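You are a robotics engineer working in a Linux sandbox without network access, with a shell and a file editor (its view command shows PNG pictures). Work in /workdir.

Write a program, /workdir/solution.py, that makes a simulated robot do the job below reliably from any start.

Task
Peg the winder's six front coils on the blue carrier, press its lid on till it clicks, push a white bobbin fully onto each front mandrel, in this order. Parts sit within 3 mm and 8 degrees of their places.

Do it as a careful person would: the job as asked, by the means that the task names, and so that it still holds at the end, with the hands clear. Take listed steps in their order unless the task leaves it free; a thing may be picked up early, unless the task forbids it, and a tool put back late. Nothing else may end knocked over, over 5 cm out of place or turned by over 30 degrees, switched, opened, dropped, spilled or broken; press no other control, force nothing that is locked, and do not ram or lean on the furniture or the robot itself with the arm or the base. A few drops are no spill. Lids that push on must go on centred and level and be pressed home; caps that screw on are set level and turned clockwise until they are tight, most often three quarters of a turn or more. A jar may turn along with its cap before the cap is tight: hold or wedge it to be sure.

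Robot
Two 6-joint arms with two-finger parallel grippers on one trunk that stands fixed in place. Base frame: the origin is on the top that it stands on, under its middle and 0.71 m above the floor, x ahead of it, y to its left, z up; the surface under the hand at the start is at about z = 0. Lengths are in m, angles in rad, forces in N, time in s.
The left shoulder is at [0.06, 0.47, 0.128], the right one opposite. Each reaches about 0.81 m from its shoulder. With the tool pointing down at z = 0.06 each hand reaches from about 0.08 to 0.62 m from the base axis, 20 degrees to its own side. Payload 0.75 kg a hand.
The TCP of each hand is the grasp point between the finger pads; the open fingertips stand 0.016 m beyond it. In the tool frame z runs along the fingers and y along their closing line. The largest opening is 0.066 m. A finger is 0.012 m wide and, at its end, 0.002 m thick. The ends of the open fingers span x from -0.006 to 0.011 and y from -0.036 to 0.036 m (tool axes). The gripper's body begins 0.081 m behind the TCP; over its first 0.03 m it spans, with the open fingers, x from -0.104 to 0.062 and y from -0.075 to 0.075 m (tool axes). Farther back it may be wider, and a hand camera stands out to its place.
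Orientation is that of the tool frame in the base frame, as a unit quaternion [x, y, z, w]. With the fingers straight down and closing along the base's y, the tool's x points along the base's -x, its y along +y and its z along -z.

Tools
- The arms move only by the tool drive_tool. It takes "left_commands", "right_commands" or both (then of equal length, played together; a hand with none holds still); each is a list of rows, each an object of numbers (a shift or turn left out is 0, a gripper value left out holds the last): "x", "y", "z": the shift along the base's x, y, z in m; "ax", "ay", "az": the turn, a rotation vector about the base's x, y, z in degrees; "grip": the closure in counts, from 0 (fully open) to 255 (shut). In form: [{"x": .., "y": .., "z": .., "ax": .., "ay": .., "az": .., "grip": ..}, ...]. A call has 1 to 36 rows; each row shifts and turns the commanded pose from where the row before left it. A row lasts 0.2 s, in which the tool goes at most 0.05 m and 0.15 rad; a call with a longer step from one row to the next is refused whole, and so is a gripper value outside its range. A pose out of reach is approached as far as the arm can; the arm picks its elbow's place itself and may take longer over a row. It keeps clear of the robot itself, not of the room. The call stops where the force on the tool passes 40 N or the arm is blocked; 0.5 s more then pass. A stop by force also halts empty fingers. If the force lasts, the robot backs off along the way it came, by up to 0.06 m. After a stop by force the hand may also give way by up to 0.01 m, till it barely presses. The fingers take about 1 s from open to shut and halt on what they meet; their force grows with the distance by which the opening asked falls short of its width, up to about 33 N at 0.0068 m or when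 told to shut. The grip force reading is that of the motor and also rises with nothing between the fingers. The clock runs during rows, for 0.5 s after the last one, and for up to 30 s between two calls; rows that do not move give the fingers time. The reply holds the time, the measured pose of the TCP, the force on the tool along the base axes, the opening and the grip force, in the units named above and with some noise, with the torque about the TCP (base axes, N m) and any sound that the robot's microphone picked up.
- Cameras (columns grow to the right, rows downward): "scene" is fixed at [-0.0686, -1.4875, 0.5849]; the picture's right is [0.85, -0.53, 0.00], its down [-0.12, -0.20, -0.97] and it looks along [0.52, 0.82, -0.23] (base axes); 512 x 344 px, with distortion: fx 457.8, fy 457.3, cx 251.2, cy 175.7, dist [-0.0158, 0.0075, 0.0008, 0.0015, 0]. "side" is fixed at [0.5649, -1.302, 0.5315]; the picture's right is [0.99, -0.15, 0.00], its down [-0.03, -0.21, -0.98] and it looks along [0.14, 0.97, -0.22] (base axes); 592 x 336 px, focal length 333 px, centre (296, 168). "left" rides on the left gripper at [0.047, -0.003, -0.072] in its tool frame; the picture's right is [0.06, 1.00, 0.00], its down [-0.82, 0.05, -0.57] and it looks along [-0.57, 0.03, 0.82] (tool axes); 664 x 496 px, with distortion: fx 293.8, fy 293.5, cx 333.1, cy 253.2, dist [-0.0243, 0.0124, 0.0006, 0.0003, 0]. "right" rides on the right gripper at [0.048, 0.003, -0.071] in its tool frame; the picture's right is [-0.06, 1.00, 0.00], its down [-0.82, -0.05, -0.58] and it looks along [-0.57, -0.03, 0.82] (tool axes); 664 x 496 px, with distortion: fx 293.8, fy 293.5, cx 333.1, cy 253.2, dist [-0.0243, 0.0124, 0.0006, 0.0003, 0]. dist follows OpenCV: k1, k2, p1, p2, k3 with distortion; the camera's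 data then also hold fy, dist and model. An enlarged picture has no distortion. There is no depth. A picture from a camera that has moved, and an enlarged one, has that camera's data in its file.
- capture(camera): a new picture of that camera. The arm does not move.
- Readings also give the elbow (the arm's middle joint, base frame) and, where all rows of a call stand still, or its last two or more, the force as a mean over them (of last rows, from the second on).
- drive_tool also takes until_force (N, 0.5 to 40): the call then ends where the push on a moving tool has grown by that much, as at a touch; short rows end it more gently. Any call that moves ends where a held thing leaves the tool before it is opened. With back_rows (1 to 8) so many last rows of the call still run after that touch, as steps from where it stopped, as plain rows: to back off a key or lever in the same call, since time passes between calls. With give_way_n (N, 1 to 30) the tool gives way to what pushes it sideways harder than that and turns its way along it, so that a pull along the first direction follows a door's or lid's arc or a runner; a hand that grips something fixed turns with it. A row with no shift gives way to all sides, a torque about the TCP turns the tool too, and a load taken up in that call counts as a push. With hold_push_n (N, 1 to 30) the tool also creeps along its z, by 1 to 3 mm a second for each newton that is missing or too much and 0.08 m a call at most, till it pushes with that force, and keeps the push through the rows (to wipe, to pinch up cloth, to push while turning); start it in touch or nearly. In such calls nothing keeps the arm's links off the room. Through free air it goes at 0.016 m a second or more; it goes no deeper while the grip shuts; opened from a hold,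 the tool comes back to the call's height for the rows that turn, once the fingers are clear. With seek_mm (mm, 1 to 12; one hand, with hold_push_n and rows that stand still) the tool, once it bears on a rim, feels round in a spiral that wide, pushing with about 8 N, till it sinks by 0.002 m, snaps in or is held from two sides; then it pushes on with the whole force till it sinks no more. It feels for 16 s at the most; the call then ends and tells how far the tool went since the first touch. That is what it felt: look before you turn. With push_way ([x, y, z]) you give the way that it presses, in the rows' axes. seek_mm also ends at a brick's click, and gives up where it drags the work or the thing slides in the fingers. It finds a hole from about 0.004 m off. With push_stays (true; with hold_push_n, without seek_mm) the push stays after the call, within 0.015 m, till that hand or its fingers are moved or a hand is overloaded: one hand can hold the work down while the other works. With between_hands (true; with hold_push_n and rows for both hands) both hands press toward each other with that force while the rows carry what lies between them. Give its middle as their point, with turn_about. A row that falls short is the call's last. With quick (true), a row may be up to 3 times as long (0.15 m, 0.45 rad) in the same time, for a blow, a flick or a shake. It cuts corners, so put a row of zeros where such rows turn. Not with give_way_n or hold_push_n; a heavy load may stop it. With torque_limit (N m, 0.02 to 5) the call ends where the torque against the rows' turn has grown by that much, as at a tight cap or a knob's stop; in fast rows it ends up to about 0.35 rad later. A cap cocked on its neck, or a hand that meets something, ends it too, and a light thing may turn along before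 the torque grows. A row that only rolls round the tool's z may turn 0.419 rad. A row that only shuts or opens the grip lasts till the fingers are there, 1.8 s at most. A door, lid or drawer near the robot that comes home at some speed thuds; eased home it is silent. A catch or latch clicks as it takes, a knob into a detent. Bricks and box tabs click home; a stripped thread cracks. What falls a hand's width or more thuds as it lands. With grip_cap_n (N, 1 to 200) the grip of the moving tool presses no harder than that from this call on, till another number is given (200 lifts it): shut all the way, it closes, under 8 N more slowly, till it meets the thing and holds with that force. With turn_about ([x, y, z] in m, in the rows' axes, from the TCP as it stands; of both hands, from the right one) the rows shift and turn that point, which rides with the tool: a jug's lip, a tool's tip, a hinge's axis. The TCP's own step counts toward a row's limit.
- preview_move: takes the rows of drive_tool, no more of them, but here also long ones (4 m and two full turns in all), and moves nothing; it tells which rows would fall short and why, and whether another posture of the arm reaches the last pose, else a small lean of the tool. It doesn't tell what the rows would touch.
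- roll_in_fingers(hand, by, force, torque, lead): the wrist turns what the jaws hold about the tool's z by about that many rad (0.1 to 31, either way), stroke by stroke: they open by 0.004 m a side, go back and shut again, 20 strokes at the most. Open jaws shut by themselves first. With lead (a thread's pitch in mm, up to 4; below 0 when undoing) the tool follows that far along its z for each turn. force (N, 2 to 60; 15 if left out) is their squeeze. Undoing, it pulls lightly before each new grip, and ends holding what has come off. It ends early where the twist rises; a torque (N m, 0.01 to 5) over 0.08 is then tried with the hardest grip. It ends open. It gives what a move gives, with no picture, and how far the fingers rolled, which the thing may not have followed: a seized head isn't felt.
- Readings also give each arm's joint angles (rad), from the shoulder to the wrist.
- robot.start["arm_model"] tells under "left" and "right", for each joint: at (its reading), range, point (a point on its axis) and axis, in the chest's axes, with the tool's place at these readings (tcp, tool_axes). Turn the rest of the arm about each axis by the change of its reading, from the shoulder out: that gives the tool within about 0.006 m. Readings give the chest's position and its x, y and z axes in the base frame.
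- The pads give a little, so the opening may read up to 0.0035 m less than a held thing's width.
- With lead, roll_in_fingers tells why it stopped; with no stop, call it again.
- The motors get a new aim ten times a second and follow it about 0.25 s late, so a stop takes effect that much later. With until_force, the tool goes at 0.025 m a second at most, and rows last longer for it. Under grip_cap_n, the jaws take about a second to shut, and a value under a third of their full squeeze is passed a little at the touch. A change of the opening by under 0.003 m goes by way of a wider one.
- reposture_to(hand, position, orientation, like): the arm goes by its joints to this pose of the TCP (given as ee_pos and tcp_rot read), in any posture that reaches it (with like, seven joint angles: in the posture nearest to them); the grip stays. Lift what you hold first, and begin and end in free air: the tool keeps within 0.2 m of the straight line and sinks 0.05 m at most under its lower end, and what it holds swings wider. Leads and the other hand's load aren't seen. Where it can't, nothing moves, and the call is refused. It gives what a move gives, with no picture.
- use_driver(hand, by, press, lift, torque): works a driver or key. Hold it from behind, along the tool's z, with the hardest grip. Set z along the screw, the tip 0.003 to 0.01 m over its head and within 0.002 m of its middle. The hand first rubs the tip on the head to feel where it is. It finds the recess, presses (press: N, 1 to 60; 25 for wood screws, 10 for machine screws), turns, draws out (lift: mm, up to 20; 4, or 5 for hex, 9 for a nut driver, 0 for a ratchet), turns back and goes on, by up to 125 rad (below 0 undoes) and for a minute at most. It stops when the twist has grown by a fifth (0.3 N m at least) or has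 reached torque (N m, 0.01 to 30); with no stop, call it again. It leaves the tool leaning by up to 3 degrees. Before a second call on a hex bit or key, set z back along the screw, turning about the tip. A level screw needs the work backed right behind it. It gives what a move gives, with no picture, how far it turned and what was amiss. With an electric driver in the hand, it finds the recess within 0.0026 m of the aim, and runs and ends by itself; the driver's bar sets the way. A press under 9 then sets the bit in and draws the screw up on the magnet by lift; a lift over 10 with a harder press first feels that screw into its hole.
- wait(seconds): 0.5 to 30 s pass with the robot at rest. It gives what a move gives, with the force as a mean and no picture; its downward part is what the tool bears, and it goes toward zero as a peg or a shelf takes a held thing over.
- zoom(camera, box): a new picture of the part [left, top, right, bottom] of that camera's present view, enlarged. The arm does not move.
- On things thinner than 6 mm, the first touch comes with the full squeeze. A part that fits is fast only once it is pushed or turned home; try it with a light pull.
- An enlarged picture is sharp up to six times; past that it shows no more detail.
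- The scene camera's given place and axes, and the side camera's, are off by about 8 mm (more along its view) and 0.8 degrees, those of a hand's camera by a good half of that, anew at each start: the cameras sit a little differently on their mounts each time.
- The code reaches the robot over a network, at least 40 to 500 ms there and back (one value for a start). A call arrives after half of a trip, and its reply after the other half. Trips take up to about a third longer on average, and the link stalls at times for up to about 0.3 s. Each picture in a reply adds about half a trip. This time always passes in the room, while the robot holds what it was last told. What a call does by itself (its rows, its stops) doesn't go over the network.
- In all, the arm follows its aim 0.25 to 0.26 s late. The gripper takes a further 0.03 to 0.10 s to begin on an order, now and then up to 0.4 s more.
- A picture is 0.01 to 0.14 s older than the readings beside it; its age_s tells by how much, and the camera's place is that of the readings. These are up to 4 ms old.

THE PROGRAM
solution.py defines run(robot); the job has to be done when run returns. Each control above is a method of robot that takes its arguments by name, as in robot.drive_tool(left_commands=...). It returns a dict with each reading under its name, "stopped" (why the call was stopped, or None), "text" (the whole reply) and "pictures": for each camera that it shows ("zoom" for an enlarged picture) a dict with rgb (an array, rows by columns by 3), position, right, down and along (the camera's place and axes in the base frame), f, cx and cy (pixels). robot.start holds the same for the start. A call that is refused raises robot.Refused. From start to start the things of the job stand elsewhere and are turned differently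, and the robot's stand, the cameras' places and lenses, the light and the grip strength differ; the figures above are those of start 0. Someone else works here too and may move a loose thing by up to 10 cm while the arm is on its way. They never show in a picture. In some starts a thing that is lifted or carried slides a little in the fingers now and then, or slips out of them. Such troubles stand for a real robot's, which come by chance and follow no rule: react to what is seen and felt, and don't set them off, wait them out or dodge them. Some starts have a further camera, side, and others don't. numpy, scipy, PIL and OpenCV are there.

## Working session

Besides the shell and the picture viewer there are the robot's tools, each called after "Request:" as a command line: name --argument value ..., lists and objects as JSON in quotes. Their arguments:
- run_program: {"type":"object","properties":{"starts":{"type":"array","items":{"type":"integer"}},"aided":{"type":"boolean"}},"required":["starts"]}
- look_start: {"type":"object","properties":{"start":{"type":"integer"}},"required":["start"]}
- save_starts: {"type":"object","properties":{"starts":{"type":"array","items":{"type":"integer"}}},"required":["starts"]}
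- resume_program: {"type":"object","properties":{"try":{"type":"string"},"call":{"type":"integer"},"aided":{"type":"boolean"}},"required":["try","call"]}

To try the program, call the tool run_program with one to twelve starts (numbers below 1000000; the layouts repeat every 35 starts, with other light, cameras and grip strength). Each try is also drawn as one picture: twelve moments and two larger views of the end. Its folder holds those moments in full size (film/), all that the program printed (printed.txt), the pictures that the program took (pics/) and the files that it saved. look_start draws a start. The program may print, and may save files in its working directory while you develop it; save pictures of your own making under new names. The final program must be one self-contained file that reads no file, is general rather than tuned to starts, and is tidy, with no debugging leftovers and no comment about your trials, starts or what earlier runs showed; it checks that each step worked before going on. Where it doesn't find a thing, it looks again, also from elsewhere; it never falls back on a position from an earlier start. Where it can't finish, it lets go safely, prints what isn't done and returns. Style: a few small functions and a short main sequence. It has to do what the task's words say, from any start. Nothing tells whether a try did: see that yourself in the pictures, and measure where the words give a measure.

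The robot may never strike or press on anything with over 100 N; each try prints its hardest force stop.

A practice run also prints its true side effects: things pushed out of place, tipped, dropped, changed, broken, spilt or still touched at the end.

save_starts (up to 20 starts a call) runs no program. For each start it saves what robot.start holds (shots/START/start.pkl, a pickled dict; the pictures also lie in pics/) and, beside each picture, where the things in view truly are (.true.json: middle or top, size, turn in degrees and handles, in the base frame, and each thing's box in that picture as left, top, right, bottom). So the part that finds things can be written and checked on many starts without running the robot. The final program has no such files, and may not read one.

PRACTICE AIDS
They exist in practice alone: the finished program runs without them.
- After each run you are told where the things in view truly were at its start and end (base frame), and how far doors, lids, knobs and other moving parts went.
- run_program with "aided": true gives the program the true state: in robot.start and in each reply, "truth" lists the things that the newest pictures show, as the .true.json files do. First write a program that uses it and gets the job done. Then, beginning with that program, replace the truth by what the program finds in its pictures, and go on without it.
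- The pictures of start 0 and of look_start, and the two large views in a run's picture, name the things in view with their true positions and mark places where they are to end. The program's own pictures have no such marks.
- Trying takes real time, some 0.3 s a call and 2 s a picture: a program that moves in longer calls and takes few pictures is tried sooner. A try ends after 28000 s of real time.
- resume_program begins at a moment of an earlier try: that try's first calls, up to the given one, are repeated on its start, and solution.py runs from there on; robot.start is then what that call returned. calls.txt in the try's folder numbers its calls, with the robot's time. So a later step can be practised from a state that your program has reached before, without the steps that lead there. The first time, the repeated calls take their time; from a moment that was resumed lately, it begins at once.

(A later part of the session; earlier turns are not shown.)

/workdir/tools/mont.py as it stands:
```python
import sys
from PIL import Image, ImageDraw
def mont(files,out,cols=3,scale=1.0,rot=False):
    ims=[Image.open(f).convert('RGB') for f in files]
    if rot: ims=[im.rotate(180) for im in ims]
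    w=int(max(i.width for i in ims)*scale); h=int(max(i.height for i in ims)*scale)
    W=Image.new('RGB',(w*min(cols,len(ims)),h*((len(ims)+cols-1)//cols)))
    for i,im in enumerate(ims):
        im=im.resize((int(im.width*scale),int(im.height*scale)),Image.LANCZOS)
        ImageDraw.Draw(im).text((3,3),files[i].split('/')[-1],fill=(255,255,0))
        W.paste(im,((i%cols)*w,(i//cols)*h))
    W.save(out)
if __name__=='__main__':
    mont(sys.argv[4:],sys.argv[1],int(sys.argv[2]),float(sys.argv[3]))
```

View /tmp/m.png

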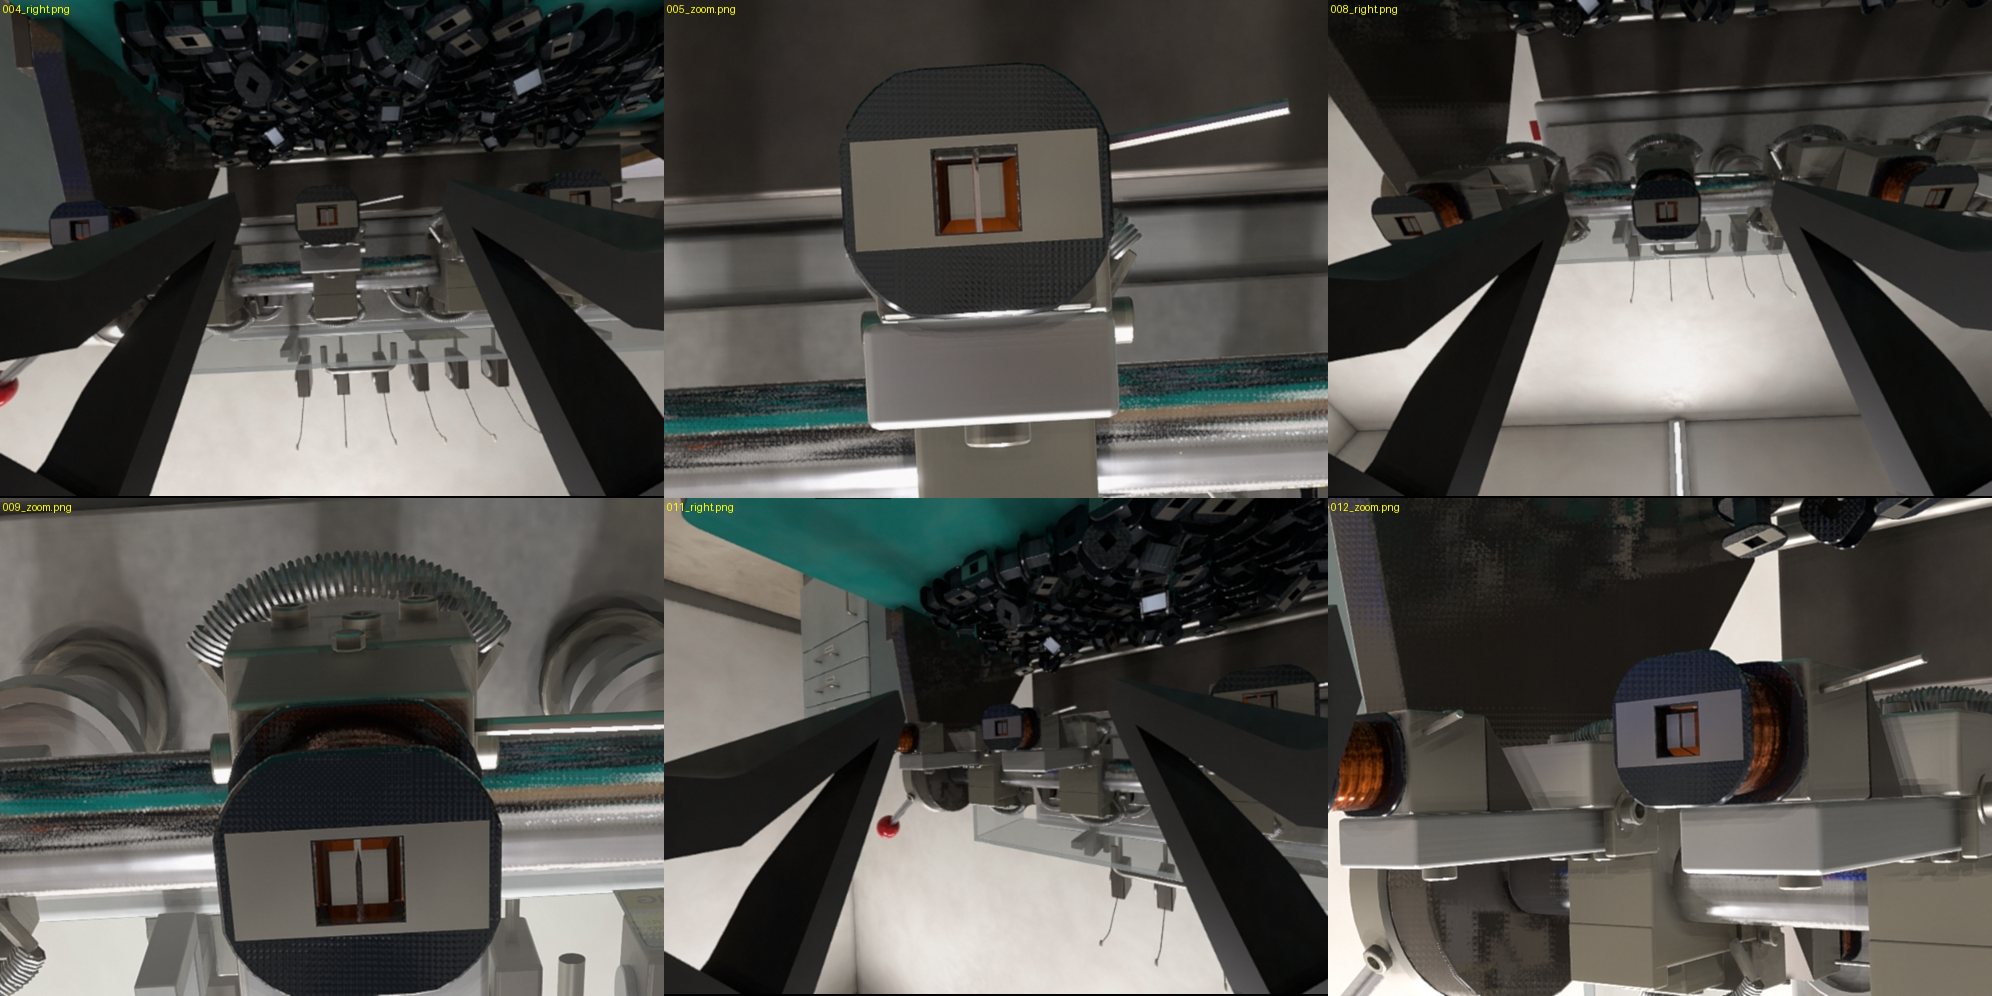

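View /tmp/m2.png

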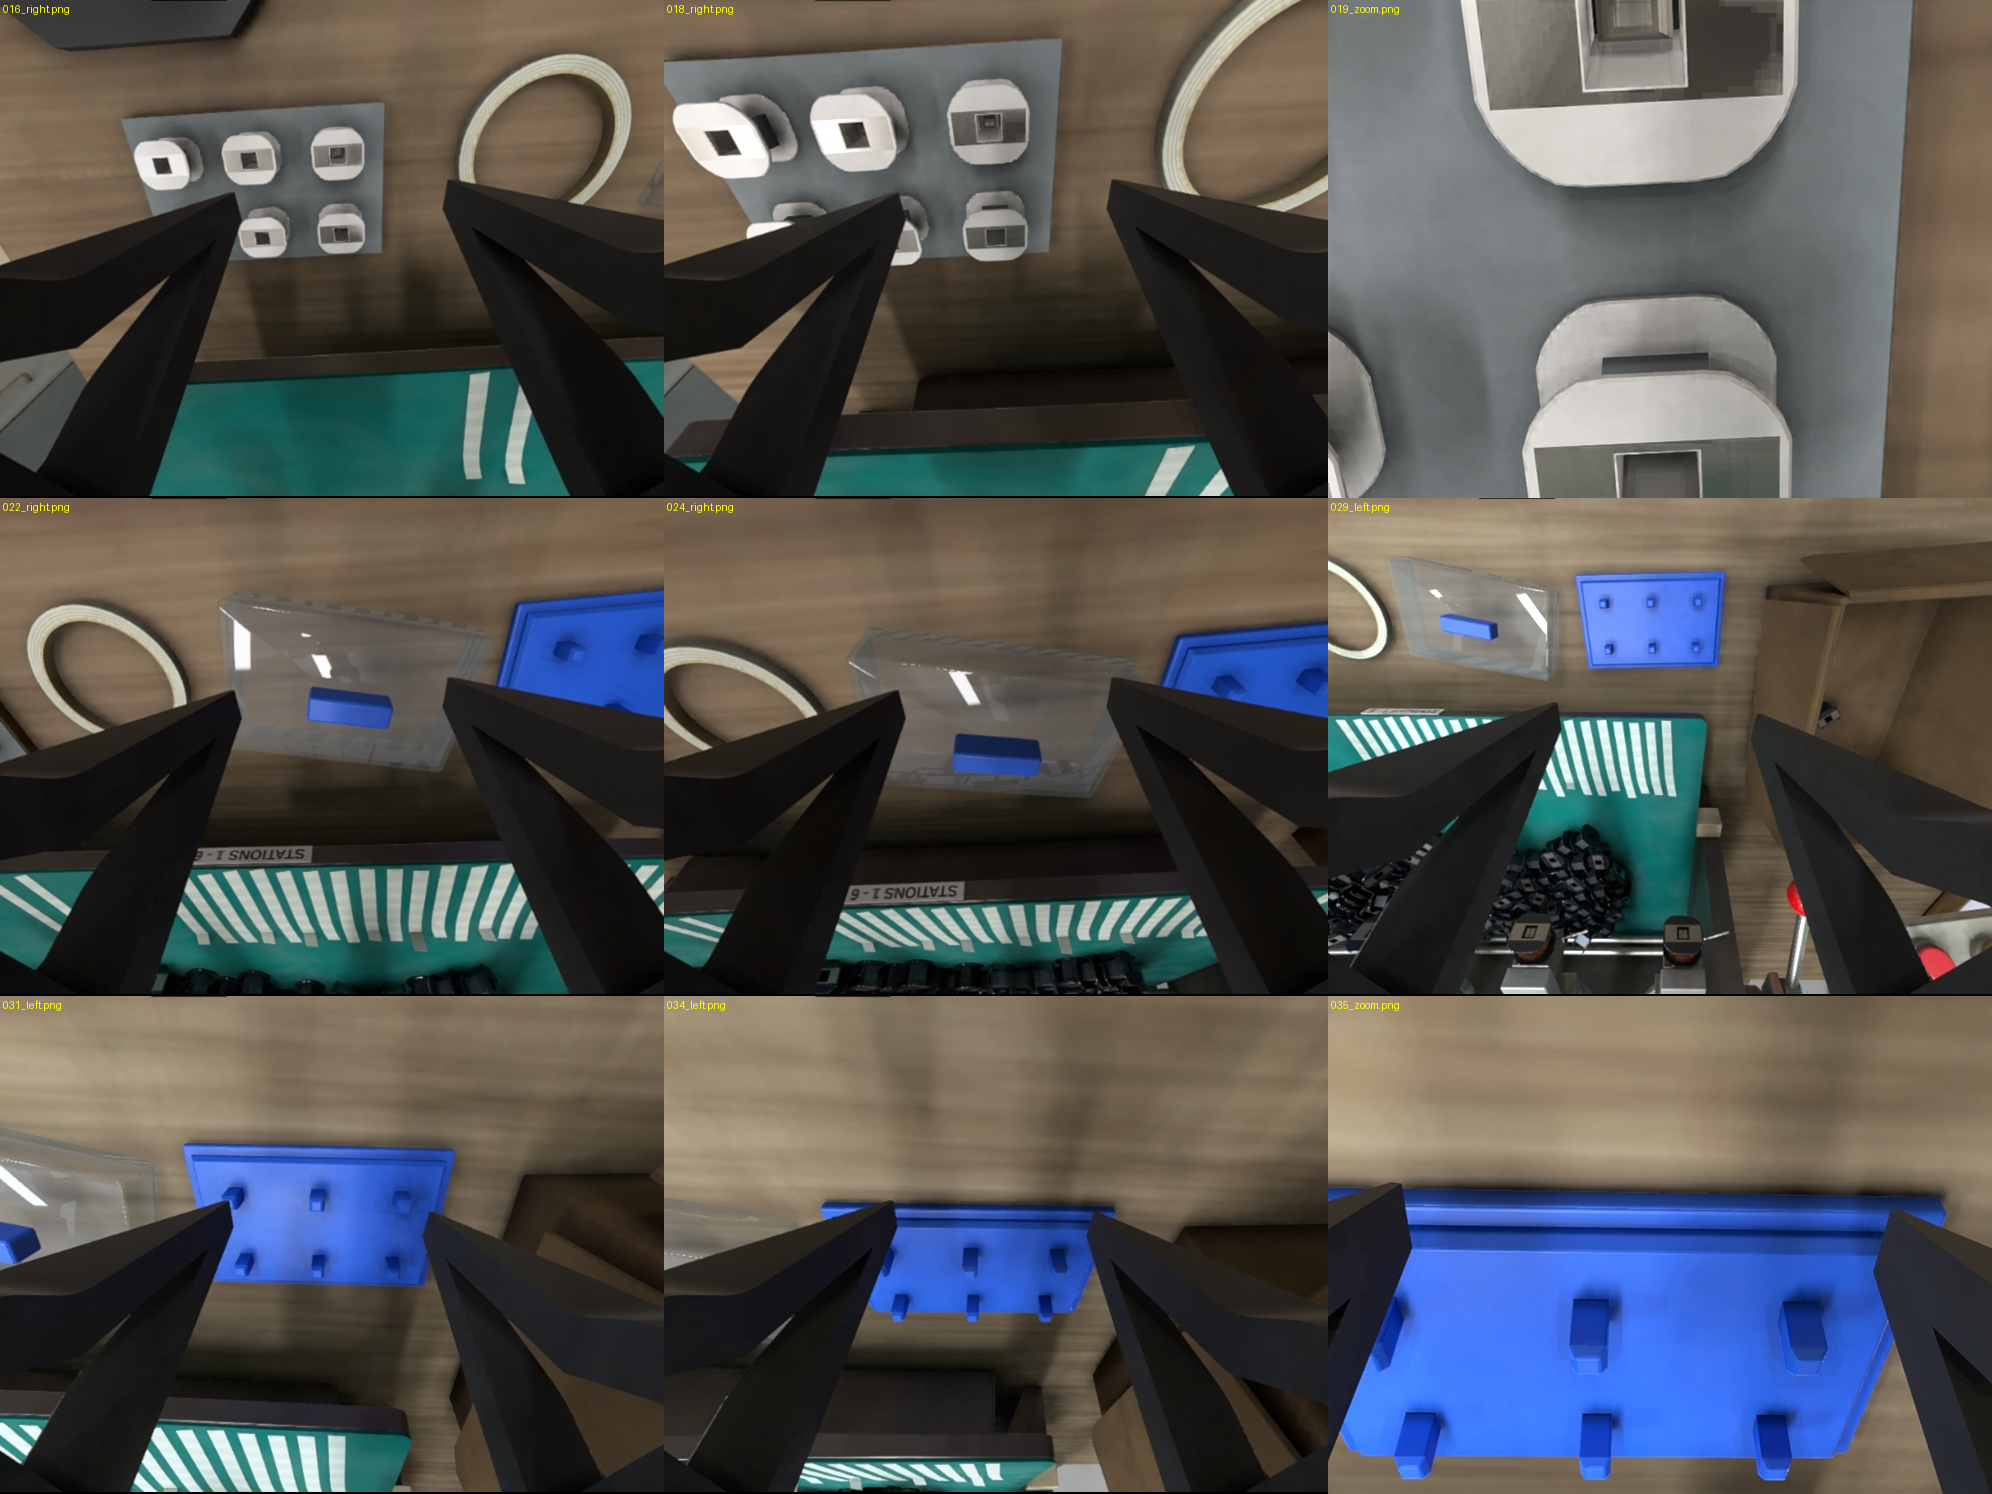

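```bash
cd /workdir; python3 -c "
import json,pickle,numpy as np
for s in range(35):
    seen={}
    for c in ['scene','right','left','side']:
        try: d=json.load(open(f'shots/{s}/pics/000_{c}.true.json'))
        except: continue
        for x in d['things']: seen[(x['name'],tuple(x['centre']))]=x
    st=pickle.load(open(f'shots/{s}/start.pkl','rb'))
    co=[k[1] for k in seen if k[0]=='wound coil' and k[1][0]<0.55]
    g=lambda n:[(k[1][0],k[1][1],v['yaw']) for k,v in seen.items() if k[0]==n]
    if s>=19: print(s,co[0],'car',g('blue coil carrier'),'lid',g('clear carrier lid'),'bob',g('white bobbin')[:3], set(k[0] for k in seen)-{'blue coil carrier','clear carrier lid','white bobbin','wound coil'}, len(st['pictures']))
"
cat > /tmp/top.py <<'EOF'
import pickle,numpy as np,cv2
tiles=[]
for s in range(35):
    st=pickle.load(open(f'/workdir/shots/{s}/start.pkl','rb'))
    im=st['pictures']['right']['rgb'][:230,120:].copy()
    im=cv2.resize(im,None,fx=0.68,fy=0.68,interpolation=cv2.INTER_AREA)
    cv2.putText(im,str(s),(3,150),0,0.6,(255,255,0),2)
    tiles.append(im)
W=np.vstack([np.hstack(tiles[i*5:i*5+5]) for i in range(7)])
cv2.imwrite('/tmp/m.png',W[:,:,::-1])
EOF
python3 /tmp/top.py
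```

```text
19 (0.448, 0.124, 0.227) car [(0.258, 0.093, -67.0)] lid [(0.276, -0.078, -84.0)] bob [(0.261, -0.318, 17.0), (0.26, -0.376, -76.0), (0.271, -0.419, -76.0)] set() 4
20 (0.448, 0.124, 0.227) car [(0.26, 0.093, -103.0)] lid [(0.239, -0.077, -98.0)] bob [(0.289, -0.342, -97.0), (0.284, -0.386, -97.0)] set() 4
21 (0.398, 0.124, 0.227) car [(0.231, 0.093, -91.0)] lid [(0.227, -0.078, -81.0)] bob [(0.227, -0.318, -71.0), (0.241, -0.359, -71.0)] set() 4
22 (0.448, 0.124, 0.227) car [(0.291, 0.103, -93.0)] lid [(0.237, -0.062, -102.0)] bob [(0.288, -0.325, -72.0), (0.302, -0.366, -72.0), (0.315, -0.408, -72.0)] set() 4
23 (0.448, 0.024, 0.227) car [(0.214, 0.095, -152.0)] lid [(0.241, -0.072, -77.0)] bob [(0.308, -0.328, -88.0), (0.31, -0.372, -88.0), (0.311, -0.416, -88.0)] set() 4
24 (0.448, 0.124, 0.227) car [(0.298, 0.087, -96.0)] lid [(0.272, -0.082, -93.0)] bob [(0.279, -0.34, -75.0), (0.29, -0.382, -75.0), (0.301, -0.425, -75.0)] set() 4
25 (0.448, 0.124, 0.227) car [(0.239, 0.083, -90.0)] lid [(0.302, -0.08, -97.0)] bob [(0.268, -0.325, -60.0), (0.29, -0.363, -60.0)] set() 4
26 (0.448, 0.124, 0.227) car [(0.241, 0.089, -85.0)] lid [(0.291, -0.074, -84.0)] bob [(0.308, -0.342, -99.0), (0.302, -0.385, -99.0)] set() 4
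27 (0.448, 0.124, 0.227) car [(0.292, 0.088, -90.0)] lid [(0.292, -0.08, -91.0)] bob [(0.289, -0.319, -105.0), (0.278, -0.362, -105.0)] set() 4
28 (0.398, 0.074, 0.227) car [(0.169, 0.049, -82.0)] lid [(0.197, -0.118, -82.0)] bob [(0.22, -0.38, -69.0), (0.236, -0.421, -69.0)] set() 4
29 (0.448, 0.124, 0.227) car [(0.288, 0.087, -96.0)] lid [(0.224, -0.08, -91.0)] bob [(0.285, -0.367, -115.0), (0.266, -0.407, -115.0)] set() 4
30 (0.448, 0.124, 0.227) car [(0.256, 0.09, -86.0)] lid [(0.249, -0.077, -85.0)] bob [(0.278, -0.343, -84.0), (0.282, -0.387, -84.0), (0.287, -0.43, -84.0)] set() 4
31 (0.398, 0.074, 0.227) car [(0.246, 0.018, -93.0)] lid [(0.213, -0.123, 175.0)] bob [(0.221, -0.371, -72.0), (0.235, -0.413, -72.0)] set() 4
32 (0.448, 0.124, 0.227) car [(0.306, 0.092, -104.0)] lid [(0.215, -0.079, -80.0)] bob [(0.265, -0.332, -93.0), (0.262, -0.375, -93.0)] set() 4
33 (0.448, 0.124, 0.227) car [(0.236, 0.093, -110.0)] lid [(0.258, -0.082, -93.0)] bob [(0.283, -0.321, -87.0), (0.286, -0.365, -87.0)] set() 4
34 (0.398, 0.124, 0.227) car [(0.255, 0.098, -89.0)] lid [(0.243, -0.086, -155.0)] bob [(0.242, -0.343, -67.0), (0.259, -0.383, -67.0)] set() 4
```

View /tmp/m.png

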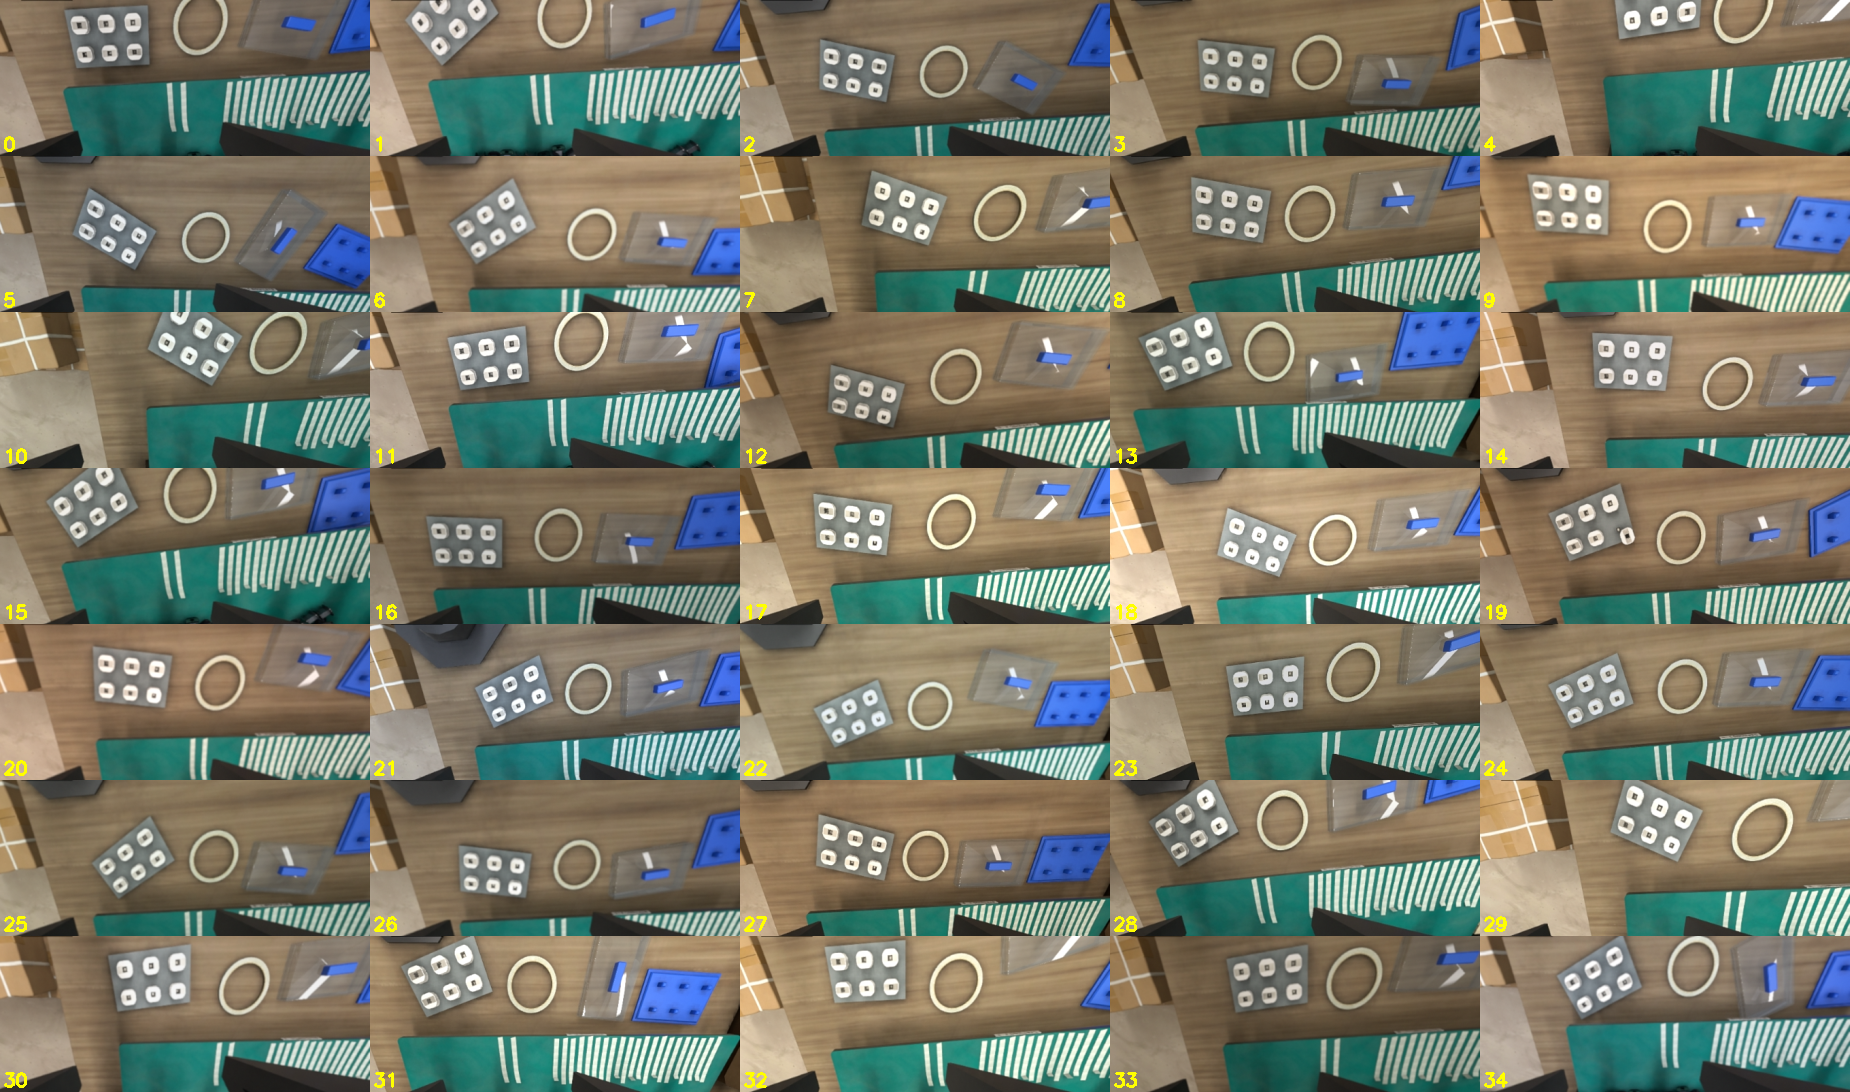

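```bash
cd /workdir; grep -o '{"name": "white bobbin"[^}]*}' shots/19/pics/000_right.true.json | head -3; cat > tools/kin.py <<'EOF'
import numpy as np, pickle
from scipy.spatial.transform import Rotation as Rot
st=pickle.load(open('/workdir/shots/0/start.pkl','rb'))
class Arm:
    def __init__(s,m,chest=(0,0,0.128)):
        k=[0,1,3,4,5,6]
        s.at=np.array(m['at'])[k]; s.rng=np.array(m['range'])[k]
        s.pt=np.array(m['point'])[k]+chest; s.ax=np.array(m['axis'])[k]; s.ax/=np.linalg.norm(s.ax,axis=1)[:,None]
        s.p=np.array(m['tcp'])+chest; s.R=Rot.from_matrix(np.array(m['tool_axes']).T).as_matrix()
    def fk(s,q):
        R=np.eye(3); t=np.zeros(3); A=[];P=[]
        for i in range(6):
            a=R@s.ax[i]; p=R@s.pt[i]+t; A.append(a);P.append(p)
            Q=Rot.from_rotvec(a*(q[i]-s.at[i])).as_matrix()
            R=Q@R; t=Q@(t-p)+p
        p=R@s.p+t; A=np.array(A);P=np.array(P)
        return p,R@s.R,np.vstack([np.cross(A,p-P).T,A.T]),P
    def ik(s,p,R,q):
        q=np.array(q,float)
        for i in range(200):
            p0,R0,J,_=s.fk(q)
            e=np.r_[p-p0,Rot.from_matrix(R@R0.T).as_rotvec()]
            if np.linalg.norm(e)<1e-5: break
            d=J.T@np.linalg.solve(J@J.T+1e-4*np.eye(6),e)
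            q=q+d*min(1,0.2/np.abs(d).max())
        return q,np.linalg.norm(e)
R_=Arm(st['arm_model']['right']); L_=Arm(st['arm_model']['left'])
def frame(a,u,b):
    a=np.array(a,float);u=np.array(u,float);b=np.radians(b)
    z=np.cos(b)*a+np.sin(b)*u; x=np.cos(b)*u-np.sin(b)*a
    return np.c_[x,np.cross(z,x),z]
if __name__=='__main__':
    np.set_printoptions(precision=2,suppress=True,linewidth=150)
    def path(A,q,goals):
        for nm,p,R in goals:
            p0,R0,_,_=A.fk(q); w=Rot.from_matrix(R@R0.T).as_rotvec(); m=9
            for t in np.linspace(0,1,15):
                q,e=A.ik(p0+(np.array(p)-p0)*t,Rot.from_rotvec(w*t).as_matrix()@R0,q); m=min(m,abs(q[4]))
            P=A.fk(q)[3]
            print(nm,p,q,'err %.3f'%e,'reach %.3f'%np.linalg.norm(P[4]-P[1]),'minq5 %.2f'%m,'OUT' if ((q<A.rng[:,0])|(q>A.rng[:,1])).any() else '', 'elbow',P[2])
    for b in (25,):
        print('beta',b)
        M=frame([1,0,0],[0,1,0],b); T=frame([0,0,-1],[0,1,0],b)
        g=[('tab',[.25,-.3,.2],T)]
        for X in (.398,.448):
            for y in (-.426,-.376,-.276,-.176,-.076,.024,.124): g.append(('man',[X-.012,y,.227],M))
            g.append(('back',[X-.06,-.426,.227],M))
        g+=[('tab',[.25,0,.15],T)]+[('car',p,T) for p in ([.33,.131,.03],[.24,.16,.03],[.15,.09,.03],[.2,0,.03])]
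        g+=[('bob',p,T) for p in ([.32,-.33,.03],[.19,-.44,.03],[.17,-.38,.03],[.25,-.46,.03])]
        g+=[('bob30',[.19,-.44,.03],frame([0,0,-1],[-.5,.866,0],b)),('bob-30',[.22,-.44,.03],frame([0,0,-1],[.5,.866,0],b))]
        path(R_,R_.at,g)
EOF
python3 tools/kin.py; python3 -c "
from PIL import Image
Image.open('/workdir/shots/19/pics/000_right.png').crop((180,0,380,150)).resize((600,450),Image.LANCZOS).save('/tmp/a.png')"; python3 tools/mont.py /tmp/m.png 3 1 /tmp/a.png runs/005_start0/pics/036_zoom.png runs/004_start0/pics/021_zoom.png
```

```text
{"name": "white bobbin", "centre": [0.261, -0.318, 0.019], "size": [0.026, 0.024, 0.019], "yaw": 17.0, "tilt": 0, "foot_top_z": [0.009, 0.028], "box": [326, 87, 348, 113]}
{"name": "white bobbin", "centre": [0.26, -0.376, 0.019], "size": [0.026, 0.024, 0.019], "yaw": -76.0, "tilt": 0, "foot_top_z": [0.009, 0.028], "box": [278, 91, 302, 115]}
{"name": "white bobbin", "centre": [0.271, -0.419, 0.019], "size": [0.026, 0.024, 0.019], "yaw": -76.0, "tilt": 0, "foot_top_z": [0.009, 0.028], "box": [247, 103, 272, 127]}
beta 25
tab [0.25, -0.3, 0.2] [ 0.42 -0.49  2.19  0.42  1.27  1.9 ] err 0.000 reach 0.328 minq5 1.27  elbow [-0.02 -0.51  0.42]
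man [0.386, -0.426, 0.227] [-0.27 -0.44  2.73  2.22  0.96 -0.93] err 0.000 reach 0.180 minq5 0.49  elbow [-0.01 -0.45  0.42]
man [0.386, -0.376, 0.227] [ 0.07 -0.47  2.75  2.6   0.79 -1.17] err 0.000 reach 0.176 minq5 0.79  elbow [-0.02 -0.48  0.42]
man [0.386, -0.276, 0.227] [ 0.65 -0.32  2.64  3.44  0.77 -1.79] err 0.000 reach 0.207 minq5 0.73 OUT elbow [ 0.03 -0.49  0.43]
man [0.386, -0.176, 0.227] [ 0.97 -0.08  2.4   3.85  0.89 -2.07] err 0.000 reach 0.273 minq5 0.77 OUT elbow [ 0.08 -0.44  0.43]
man [0.386, -0.076, 0.227] [ 1.13  0.16  2.08  4.07  0.93 -2.25] err 0.000 reach 0.356 minq5 0.89 OUT elbow [ 0.11 -0.37  0.41]
man [0.386, 0.024, 0.227] [ 1.23  0.42  1.69  4.25  0.92 -2.46] err 0.000 reach 0.446 minq5 0.92 OUT elbow [ 0.12 -0.3   0.38]
man [0.386, 0.124, 0.227] [ 1.29  0.72  1.14  4.47  0.89 -2.76] err 0.000 reach 0.539 minq5 0.89 OUT elbow [ 0.13 -0.24  0.31]
back [0.338, -0.426, 0.227] [-0.4  -0.67  2.86  2.05  0.99 -0.76] err 0.000 reach 0.144 minq5 0.64  elbow [-0.07 -0.42  0.4 ]
man [0.436, -0.426, 0.227] [-0.2  -0.26  2.59  2.31  0.95 -1.01] err 0.000 reach 0.222 minq5 0.95  elbow [ 0.04 -0.47  0.43]
man [0.436, -0.376, 0.227] [ 0.05 -0.27  2.6   2.6   0.83 -1.19] err 0.000 reach 0.219 minq5 0.83  elbow [ 0.04 -0.47  0.43]
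man [0.436, -0.276, 0.227] [ 0.51 -0.18  2.51  3.25  0.76 -1.65] err 0.000 reach 0.245 minq5 0.76 OUT elbow [ 0.07 -0.47  0.43]
man [0.436, -0.176, 0.227] [ 0.82  0.01  2.29  3.69  0.81 -1.97] err 0.000 reach 0.303 minq5 0.76 OUT elbow [ 0.1  -0.42  0.43]
man [0.436, -0.076, 0.227] [ 1.01  0.23  1.99  3.96  0.83 -2.2 ] err 0.000 reach 0.379 minq5 0.81 OUT elbow [ 0.13 -0.36  0.41]
man [0.436, 0.024, 0.227] [ 1.13  0.47  1.59  4.19  0.82 -2.44] err 0.000 reach 0.464 minq5 0.82 OUT elbow [ 0.14 -0.3   0.37]
man [0.436, 0.124, 0.227] [ 1.21  0.78  1.03  4.47  0.8  -2.8 ] err 0.000 reach 0.555 minq5 0.80 OUT elbow [ 0.15 -0.23  0.3 ]
back [0.388, -0.426, 0.227] [-0.27 -0.44  2.73  2.23  0.96 -0.94] err 0.000 reach 0.182 minq5 0.75  elbow [-0.01 -0.45  0.43]
tab [0.25, 0, 0.15] [ 1.11  0.27  1.53  6.52  0.95 -3.7 ] err 0.000 reach 0.475 minq5 0.09 OUT elbow [ 0.12 -0.35  0.4 ]
car [0.33, 0.131, 0.03] [ 1.09  1.    0.67  6.51  1.09 -3.69] err 0.000 reach 0.589 minq5 0.93 OUT elbow [ 0.19 -0.22  0.24]
car [0.24, 0.16, 0.03] [ 1.25  0.94  0.78  6.44  1.01 -3.52] err 0.000 reach 0.580 minq5 1.01 OUT elbow [ 0.15 -0.21  0.26]
car [0.15, 0.09, 0.03] [ 1.38  0.59  1.45  6.41  0.68 -3.41] err 0.000 reach 0.491 minq5 0.68 OUT elbow [ 0.1  -0.26  0.34]
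car [0.2, 0, 0.03] [ 1.22  0.38  1.81  6.56  0.56 -3.7 ] err 0.000 reach 0.419 minq5 0.56 OUT elbow [ 0.12 -0.31  0.39]
bob [0.32, -0.33, 0.03] [ 0.21 -0.    2.38  6.92  0.77 -4.97] err 0.000 reach 0.279 minq5 0.51 OUT elbow [ 0.12 -0.46  0.43]
bob [0.19, -0.44, 0.03] [-0.4  -0.42  2.79  6.76  1.   -5.42] err 0.000 reach 0.164 minq5 0.77 OUT elbow [-0.   -0.44  0.43]
bob [0.17, -0.38, 0.03] [ 0.05 -0.57  2.88  6.86  0.9  -5.04] err 0.000 reach 0.138 minq5 0.90 OUT elbow [-0.05 -0.48  0.41]
bob [0.25, -0.46, 0.03] [-0.37 -0.19  2.59  6.78  0.96 -5.42] err 0.000 reach 0.220 minq5 0.90 OUT elbow [ 0.06 -0.47  0.43]
bob30 [0.19, -0.44, 0.03] [-0.25 -0.28  2.68  6.64  1.08 -5.7 ] err 0.000 reach 0.196 minq5 0.96 OUT elbow [ 0.04 -0.46  0.43]
bob-30 [0.22, -0.44, 0.03] [-0.35 -0.49  2.84  6.89  0.82 -4.97] err 0.000 reach 0.150 minq5 0.82 OUT elbow [-0.02 -0.44  0.42]
```

View /tmp/m.png

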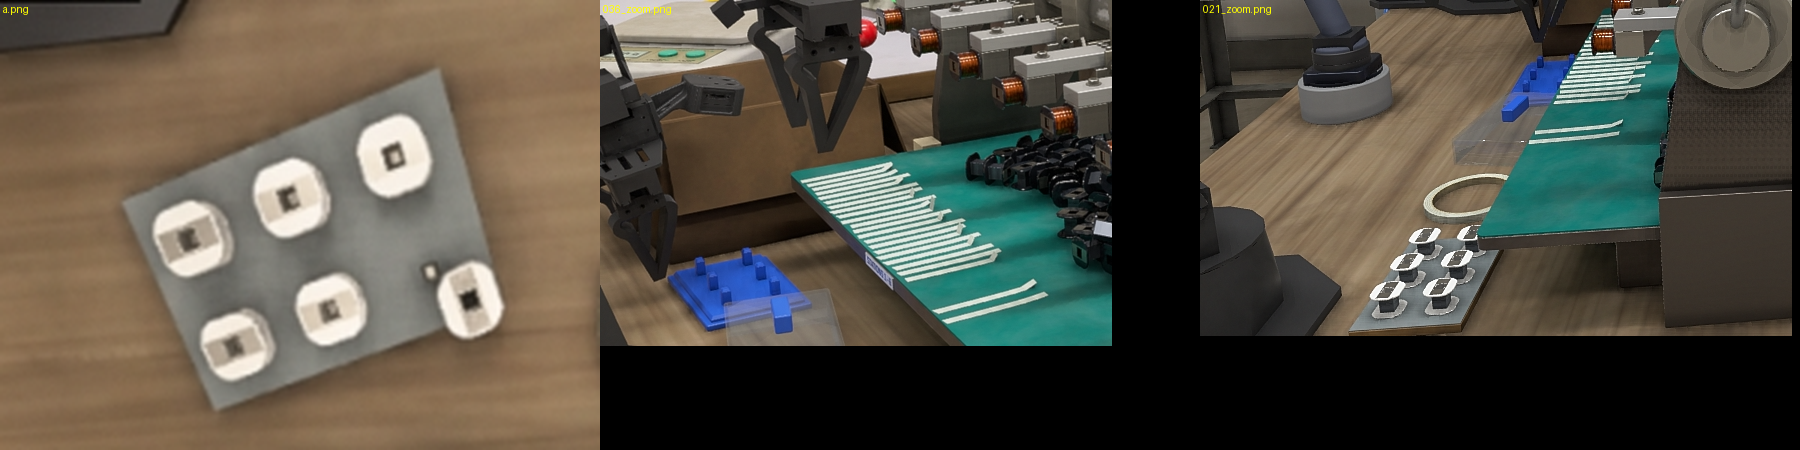

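```bash
cd /workdir
cat > tools/pick.py <<'EOF'
import sys,cv2,numpy as np
def crop(f,box,k):
    im=cv2.imread(f); x0,y0,x1,y1=box
    M=np.array([[k,0,-x0*k],[0,k,-y0*k]],float)
    o=cv2.warpAffine(im,M,(int((x1-x0)*k),int((y1-y0)*k)),flags=cv2.INTER_CUBIC)
    return o
EOF
cat > /tmp/tray.py <<'EOF'
import json,numpy as np,cv2
from scipy.optimize import least_squares
from scipy.spatial.transform import Rotation as Rot
def load(f):
    d=json.load(open(f+'.json')); d['rgb']=cv2.imread(f+'.png')[:,:,::-1]; return d
def K(d): return np.array([[d['f'],0,d['cx']],[0,d.get('fy',d['f']),d['cy']],[0,0,1]]),np.array(d.get('dist',[0]*5),float)
def ray(d,uv):
    k,ds=K(d); n=cv2.undistortPoints(np.array(uv,float).reshape(-1,1,2),k,ds).reshape(-1,2)
    return np.c_[n,np.ones(len(n))]
P='/workdir/runs/005_start0/pics/'
# carrier outer corners (top of base) and tray corner (top/bottom), by eye
obs={'029_left':([(249,76),(397,73),(390,169),(262,170)],(377,221)),
     '031_left':([(185,148),(454,155),(421,290),None],(410,415)),
     '034_left':([(159,207),(450,212),None,None],(390,443))}
c=np.array([.235,.048]);a=np.radians(2)
Rz=np.array([[np.cos(a),-np.sin(a)],[np.sin(a),np.cos(a)]])
C=np.c_[c+np.array([[-.045,-.071],[-.045,.071],[.045,.071],[.045,-.071]])@Rz.T,[.004]*4]
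rays=[]
for n,(cs,t) in obs.items():
    d=load(P+n); R0=np.c_[d['right'],d['down'],d['along']]; p0=np.array(d['position'])
    i=[k for k in range(4) if cs[k]]; r=ray(d,[cs[k] for k in i])
    def f(x):
        R=Rot.from_rotvec(x[:3]).as_matrix()@R0; q=(C[i]-p0-x[3:])@R
        return np.r_[(q[:,:2]/q[:,2:]-r[:,:2]).ravel()*294,x[:3]/.05,x[3:]/.007]
    x=least_squares(f,np.zeros(6)).x
    print(n,np.degrees(x[:3]).round(1),(x[3:]*1e3).round(1),np.abs(f(x)).max().round(1))
    v=Rot.from_rotvec(x[:3]).as_matrix()@R0@ray(d,[t])[0]; rays.append((p0+x[3:],v/np.linalg.norm(v)))
A=sum(np.eye(3)-np.outer(v,v) for p,v in rays); b=sum((np.eye(3)-np.outer(v,v))@p for p,v in rays)
X=np.linalg.solve(A,b); print(X,[np.linalg.norm(np.cross(X-p,v)) for p,v in rays])
EOF
python3 /tmp/tray.py
```

```text
029_left [ 0.2  3.6 -2.1] [-1.7  3.8  8.9] 1.3
031_left [-0.2  3.7  0. ] [-2.   5.2  8.6] 1.3
034_left [1.7 1.2 1.1] [-6.   4.1  2.6] 0.9
[0.30265489 0.09978517 0.08256767] [np.float64(0.003048371566884087), np.float64(0.00414532581477258), np.float64(0.0028105277812194413)]
```

```bash
cd /workdir; cat > tools/dev.py <<'EOF'
import numpy as np, time, pickle
from scipy.spatial.transform import Rotation as Rot
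np.set_printoptions(precision=1,suppress=True,linewidth=170)
def tool(tilt, yaw=0, roll=0):
    return Rot.from_euler('z',yaw,degrees=True)*Rot.from_euler('y',180-tilt,degrees=True)*Rot.from_euler('z',roll,degrees=True)
class Dev:
    def __init__(s,robot):
        s.robot=robot; s.r=robot.start; s.log=[]; s.n=0
        s.cmd={h:s.pose(h) for h in ('left','right')}
    def pose(s,h): return np.array(s.r[h+'_ee_pos']), Rot.from_quat(s.r[h+'_tcp_rot'])
    def rows(s,h,rows,tag='',**kw):
        s.r=s.robot.drive_tool(**{h+'_commands':rows},**kw)
        p,R=s.cmd[h]
        for r in rows:
            p=p+[r.get(k,0) for k in 'xyz']; R=Rot.from_rotvec(np.radians([r.get(k,0) for k in ('ax','ay','az')]))*R
        s.cmd[h]=(p,R); m,M=s.pose(h)
        s.log.append(dict(kind='move',tag=tag,h=h,cmd=(p,R.as_matrix()),r={k:v for k,v in s.r.items() if k!='pictures'}))
        extra=[l for l in s.r['text'].split('\n') if not l.startswith(('left_','right_','time_s','chest','left joints','right joints'))]
        print(tag,h[0],'t',s.r['time_s'],'pos',m*1e3,'off',(m-p)*1e3,np.degrees((M*R.inv()).as_rotvec()),'F',np.array(s.r[h+'_wrist_force']),'w',s.r[h+'_width'],s.r[h+'_grip_force'],s.r['stopped'] or '',extra or '')
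        return s.r
    def go(s,h,p,R=None,grip=None,v=0.03,tag='go',rest=0,**kw):
        p0,R0=s.cmd[h]; R=R0 if R is None else R
        d=np.array(p)-p0; w=(R*R0.inv()).as_rotvec()
        n=int(max(np.linalg.norm(d)/v,np.linalg.norm(w)/0.12))+1
        row=dict(zip(['x','y','z','ax','ay','az'],list(map(float,d/n))+list(map(float,np.degrees(w)/n))))
        if grip is not None: row['grip']=grip
        return s.rows(h,[row]*n+[{'x':0}]*rest,tag,**kw)
    def by(s,h,d,**kw): return s.go(h,s.cmd[h][0]+np.array(d)*1e-3,**kw)
    def grip(s,h,g,**kw): return s.rows(h,[{'grip':g}],'grip',**kw)
    def snap(s,cam,box=None,tag=''):
        z=s.robot.capture(camera=cam) if box is None else s.robot.zoom(camera=cam,box=box)
        pic=list(z['pictures'].values())[0]
        s.log.append(dict(kind='pic',tag=tag,cam=cam,pic=pic,truth=z.get('truth'),r={k:v for k,v in s.r.items() if k!='pictures'},cmd={h:(p,R.as_matrix()) for h,(p,R) in s.cmd.items()}))
        return pic
    def save(s): pickle.dump(dict(start=s.robot.start,log=s.log),open('log.pkl','wb'))
EOF
cat > solution.py <<'EOF'
import sys; sys.path.insert(0,'/workdir/tools')
from dev import *
def run(robot):
    d=Dev(robot); R='right'; L='left'
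    d.go(R,[0.25,-0.276,0.33],tool(90))
    for g in (0,64,128,192,255):
        d.grip(R,g); d.snap(R,tag='fing%d'%g)
        if g in (128,255): d.snap(R,[232,150,432,300],tag='fingz%d'%g)
    d.grip(R,128)
    d.go(R,[0.2,-0.15,0.22],tool(0))
    d.go(L,[0.2,0.3,0.36],tool(0,-90)); d.go(L,[0.2,0.13,0.32],tool(55,-90)); d.snap(L,tag='grip_side'); d.snap(L,[230,130,450,295],tag='grip_sidez')
    d.go(R,[0.2,-0.15,0.22],tool(0,90)); d.snap(L,[230,130,450,295],tag='grip_frontz')
    d.go(R,[0.2,-0.326,0.25],tool(0,0),grip=0)
    d.go(L,[0.15,0.13,0.34],tool(-35,0)); d.snap(L,tag='table')
    d.go(L,[0.25,0.4,0.36],tool(0,0))
    d.go(R,[0.33,-0.326,0.227],tool(90)); d.go(R,[0.36,-0.326,0.227],rest=3)
    B=[252,130,412,250]
    d.snap(R,B,tag='step0')
    for ax in range(3):
        for sg,n in ((1,4),(-1,6)):
            for i in range(n):
                v=np.zeros(3); v[ax]=sg*1.5; d.by(R,v,tag='s%d%+d'%(ax,sg))
                if i%2: d.snap(R,B,tag='step')
    d.go(R,[0.25,-0.326,0.227]); d.go(R,[0.2,-0.25,0.2],tool(0)); d.go(R,[0.2,0.03,0.2]); d.go(R,[0.22,0.03,0.09],rest=3)
    B=[152,90,512,360]
    d.snap(R,B,tag='cstep0')
    for ax in range(3):
        for sg,n in ((1,4),(-1,6)):
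            for i in range(n):
                v=np.zeros(3); v[ax]=sg*1.5; d.by(R,v,tag='c%d%+d'%(ax,sg))
                if i%2: d.snap(R,B,tag='cstep')
    d.save()
EOF
```

```text
(no output)
```

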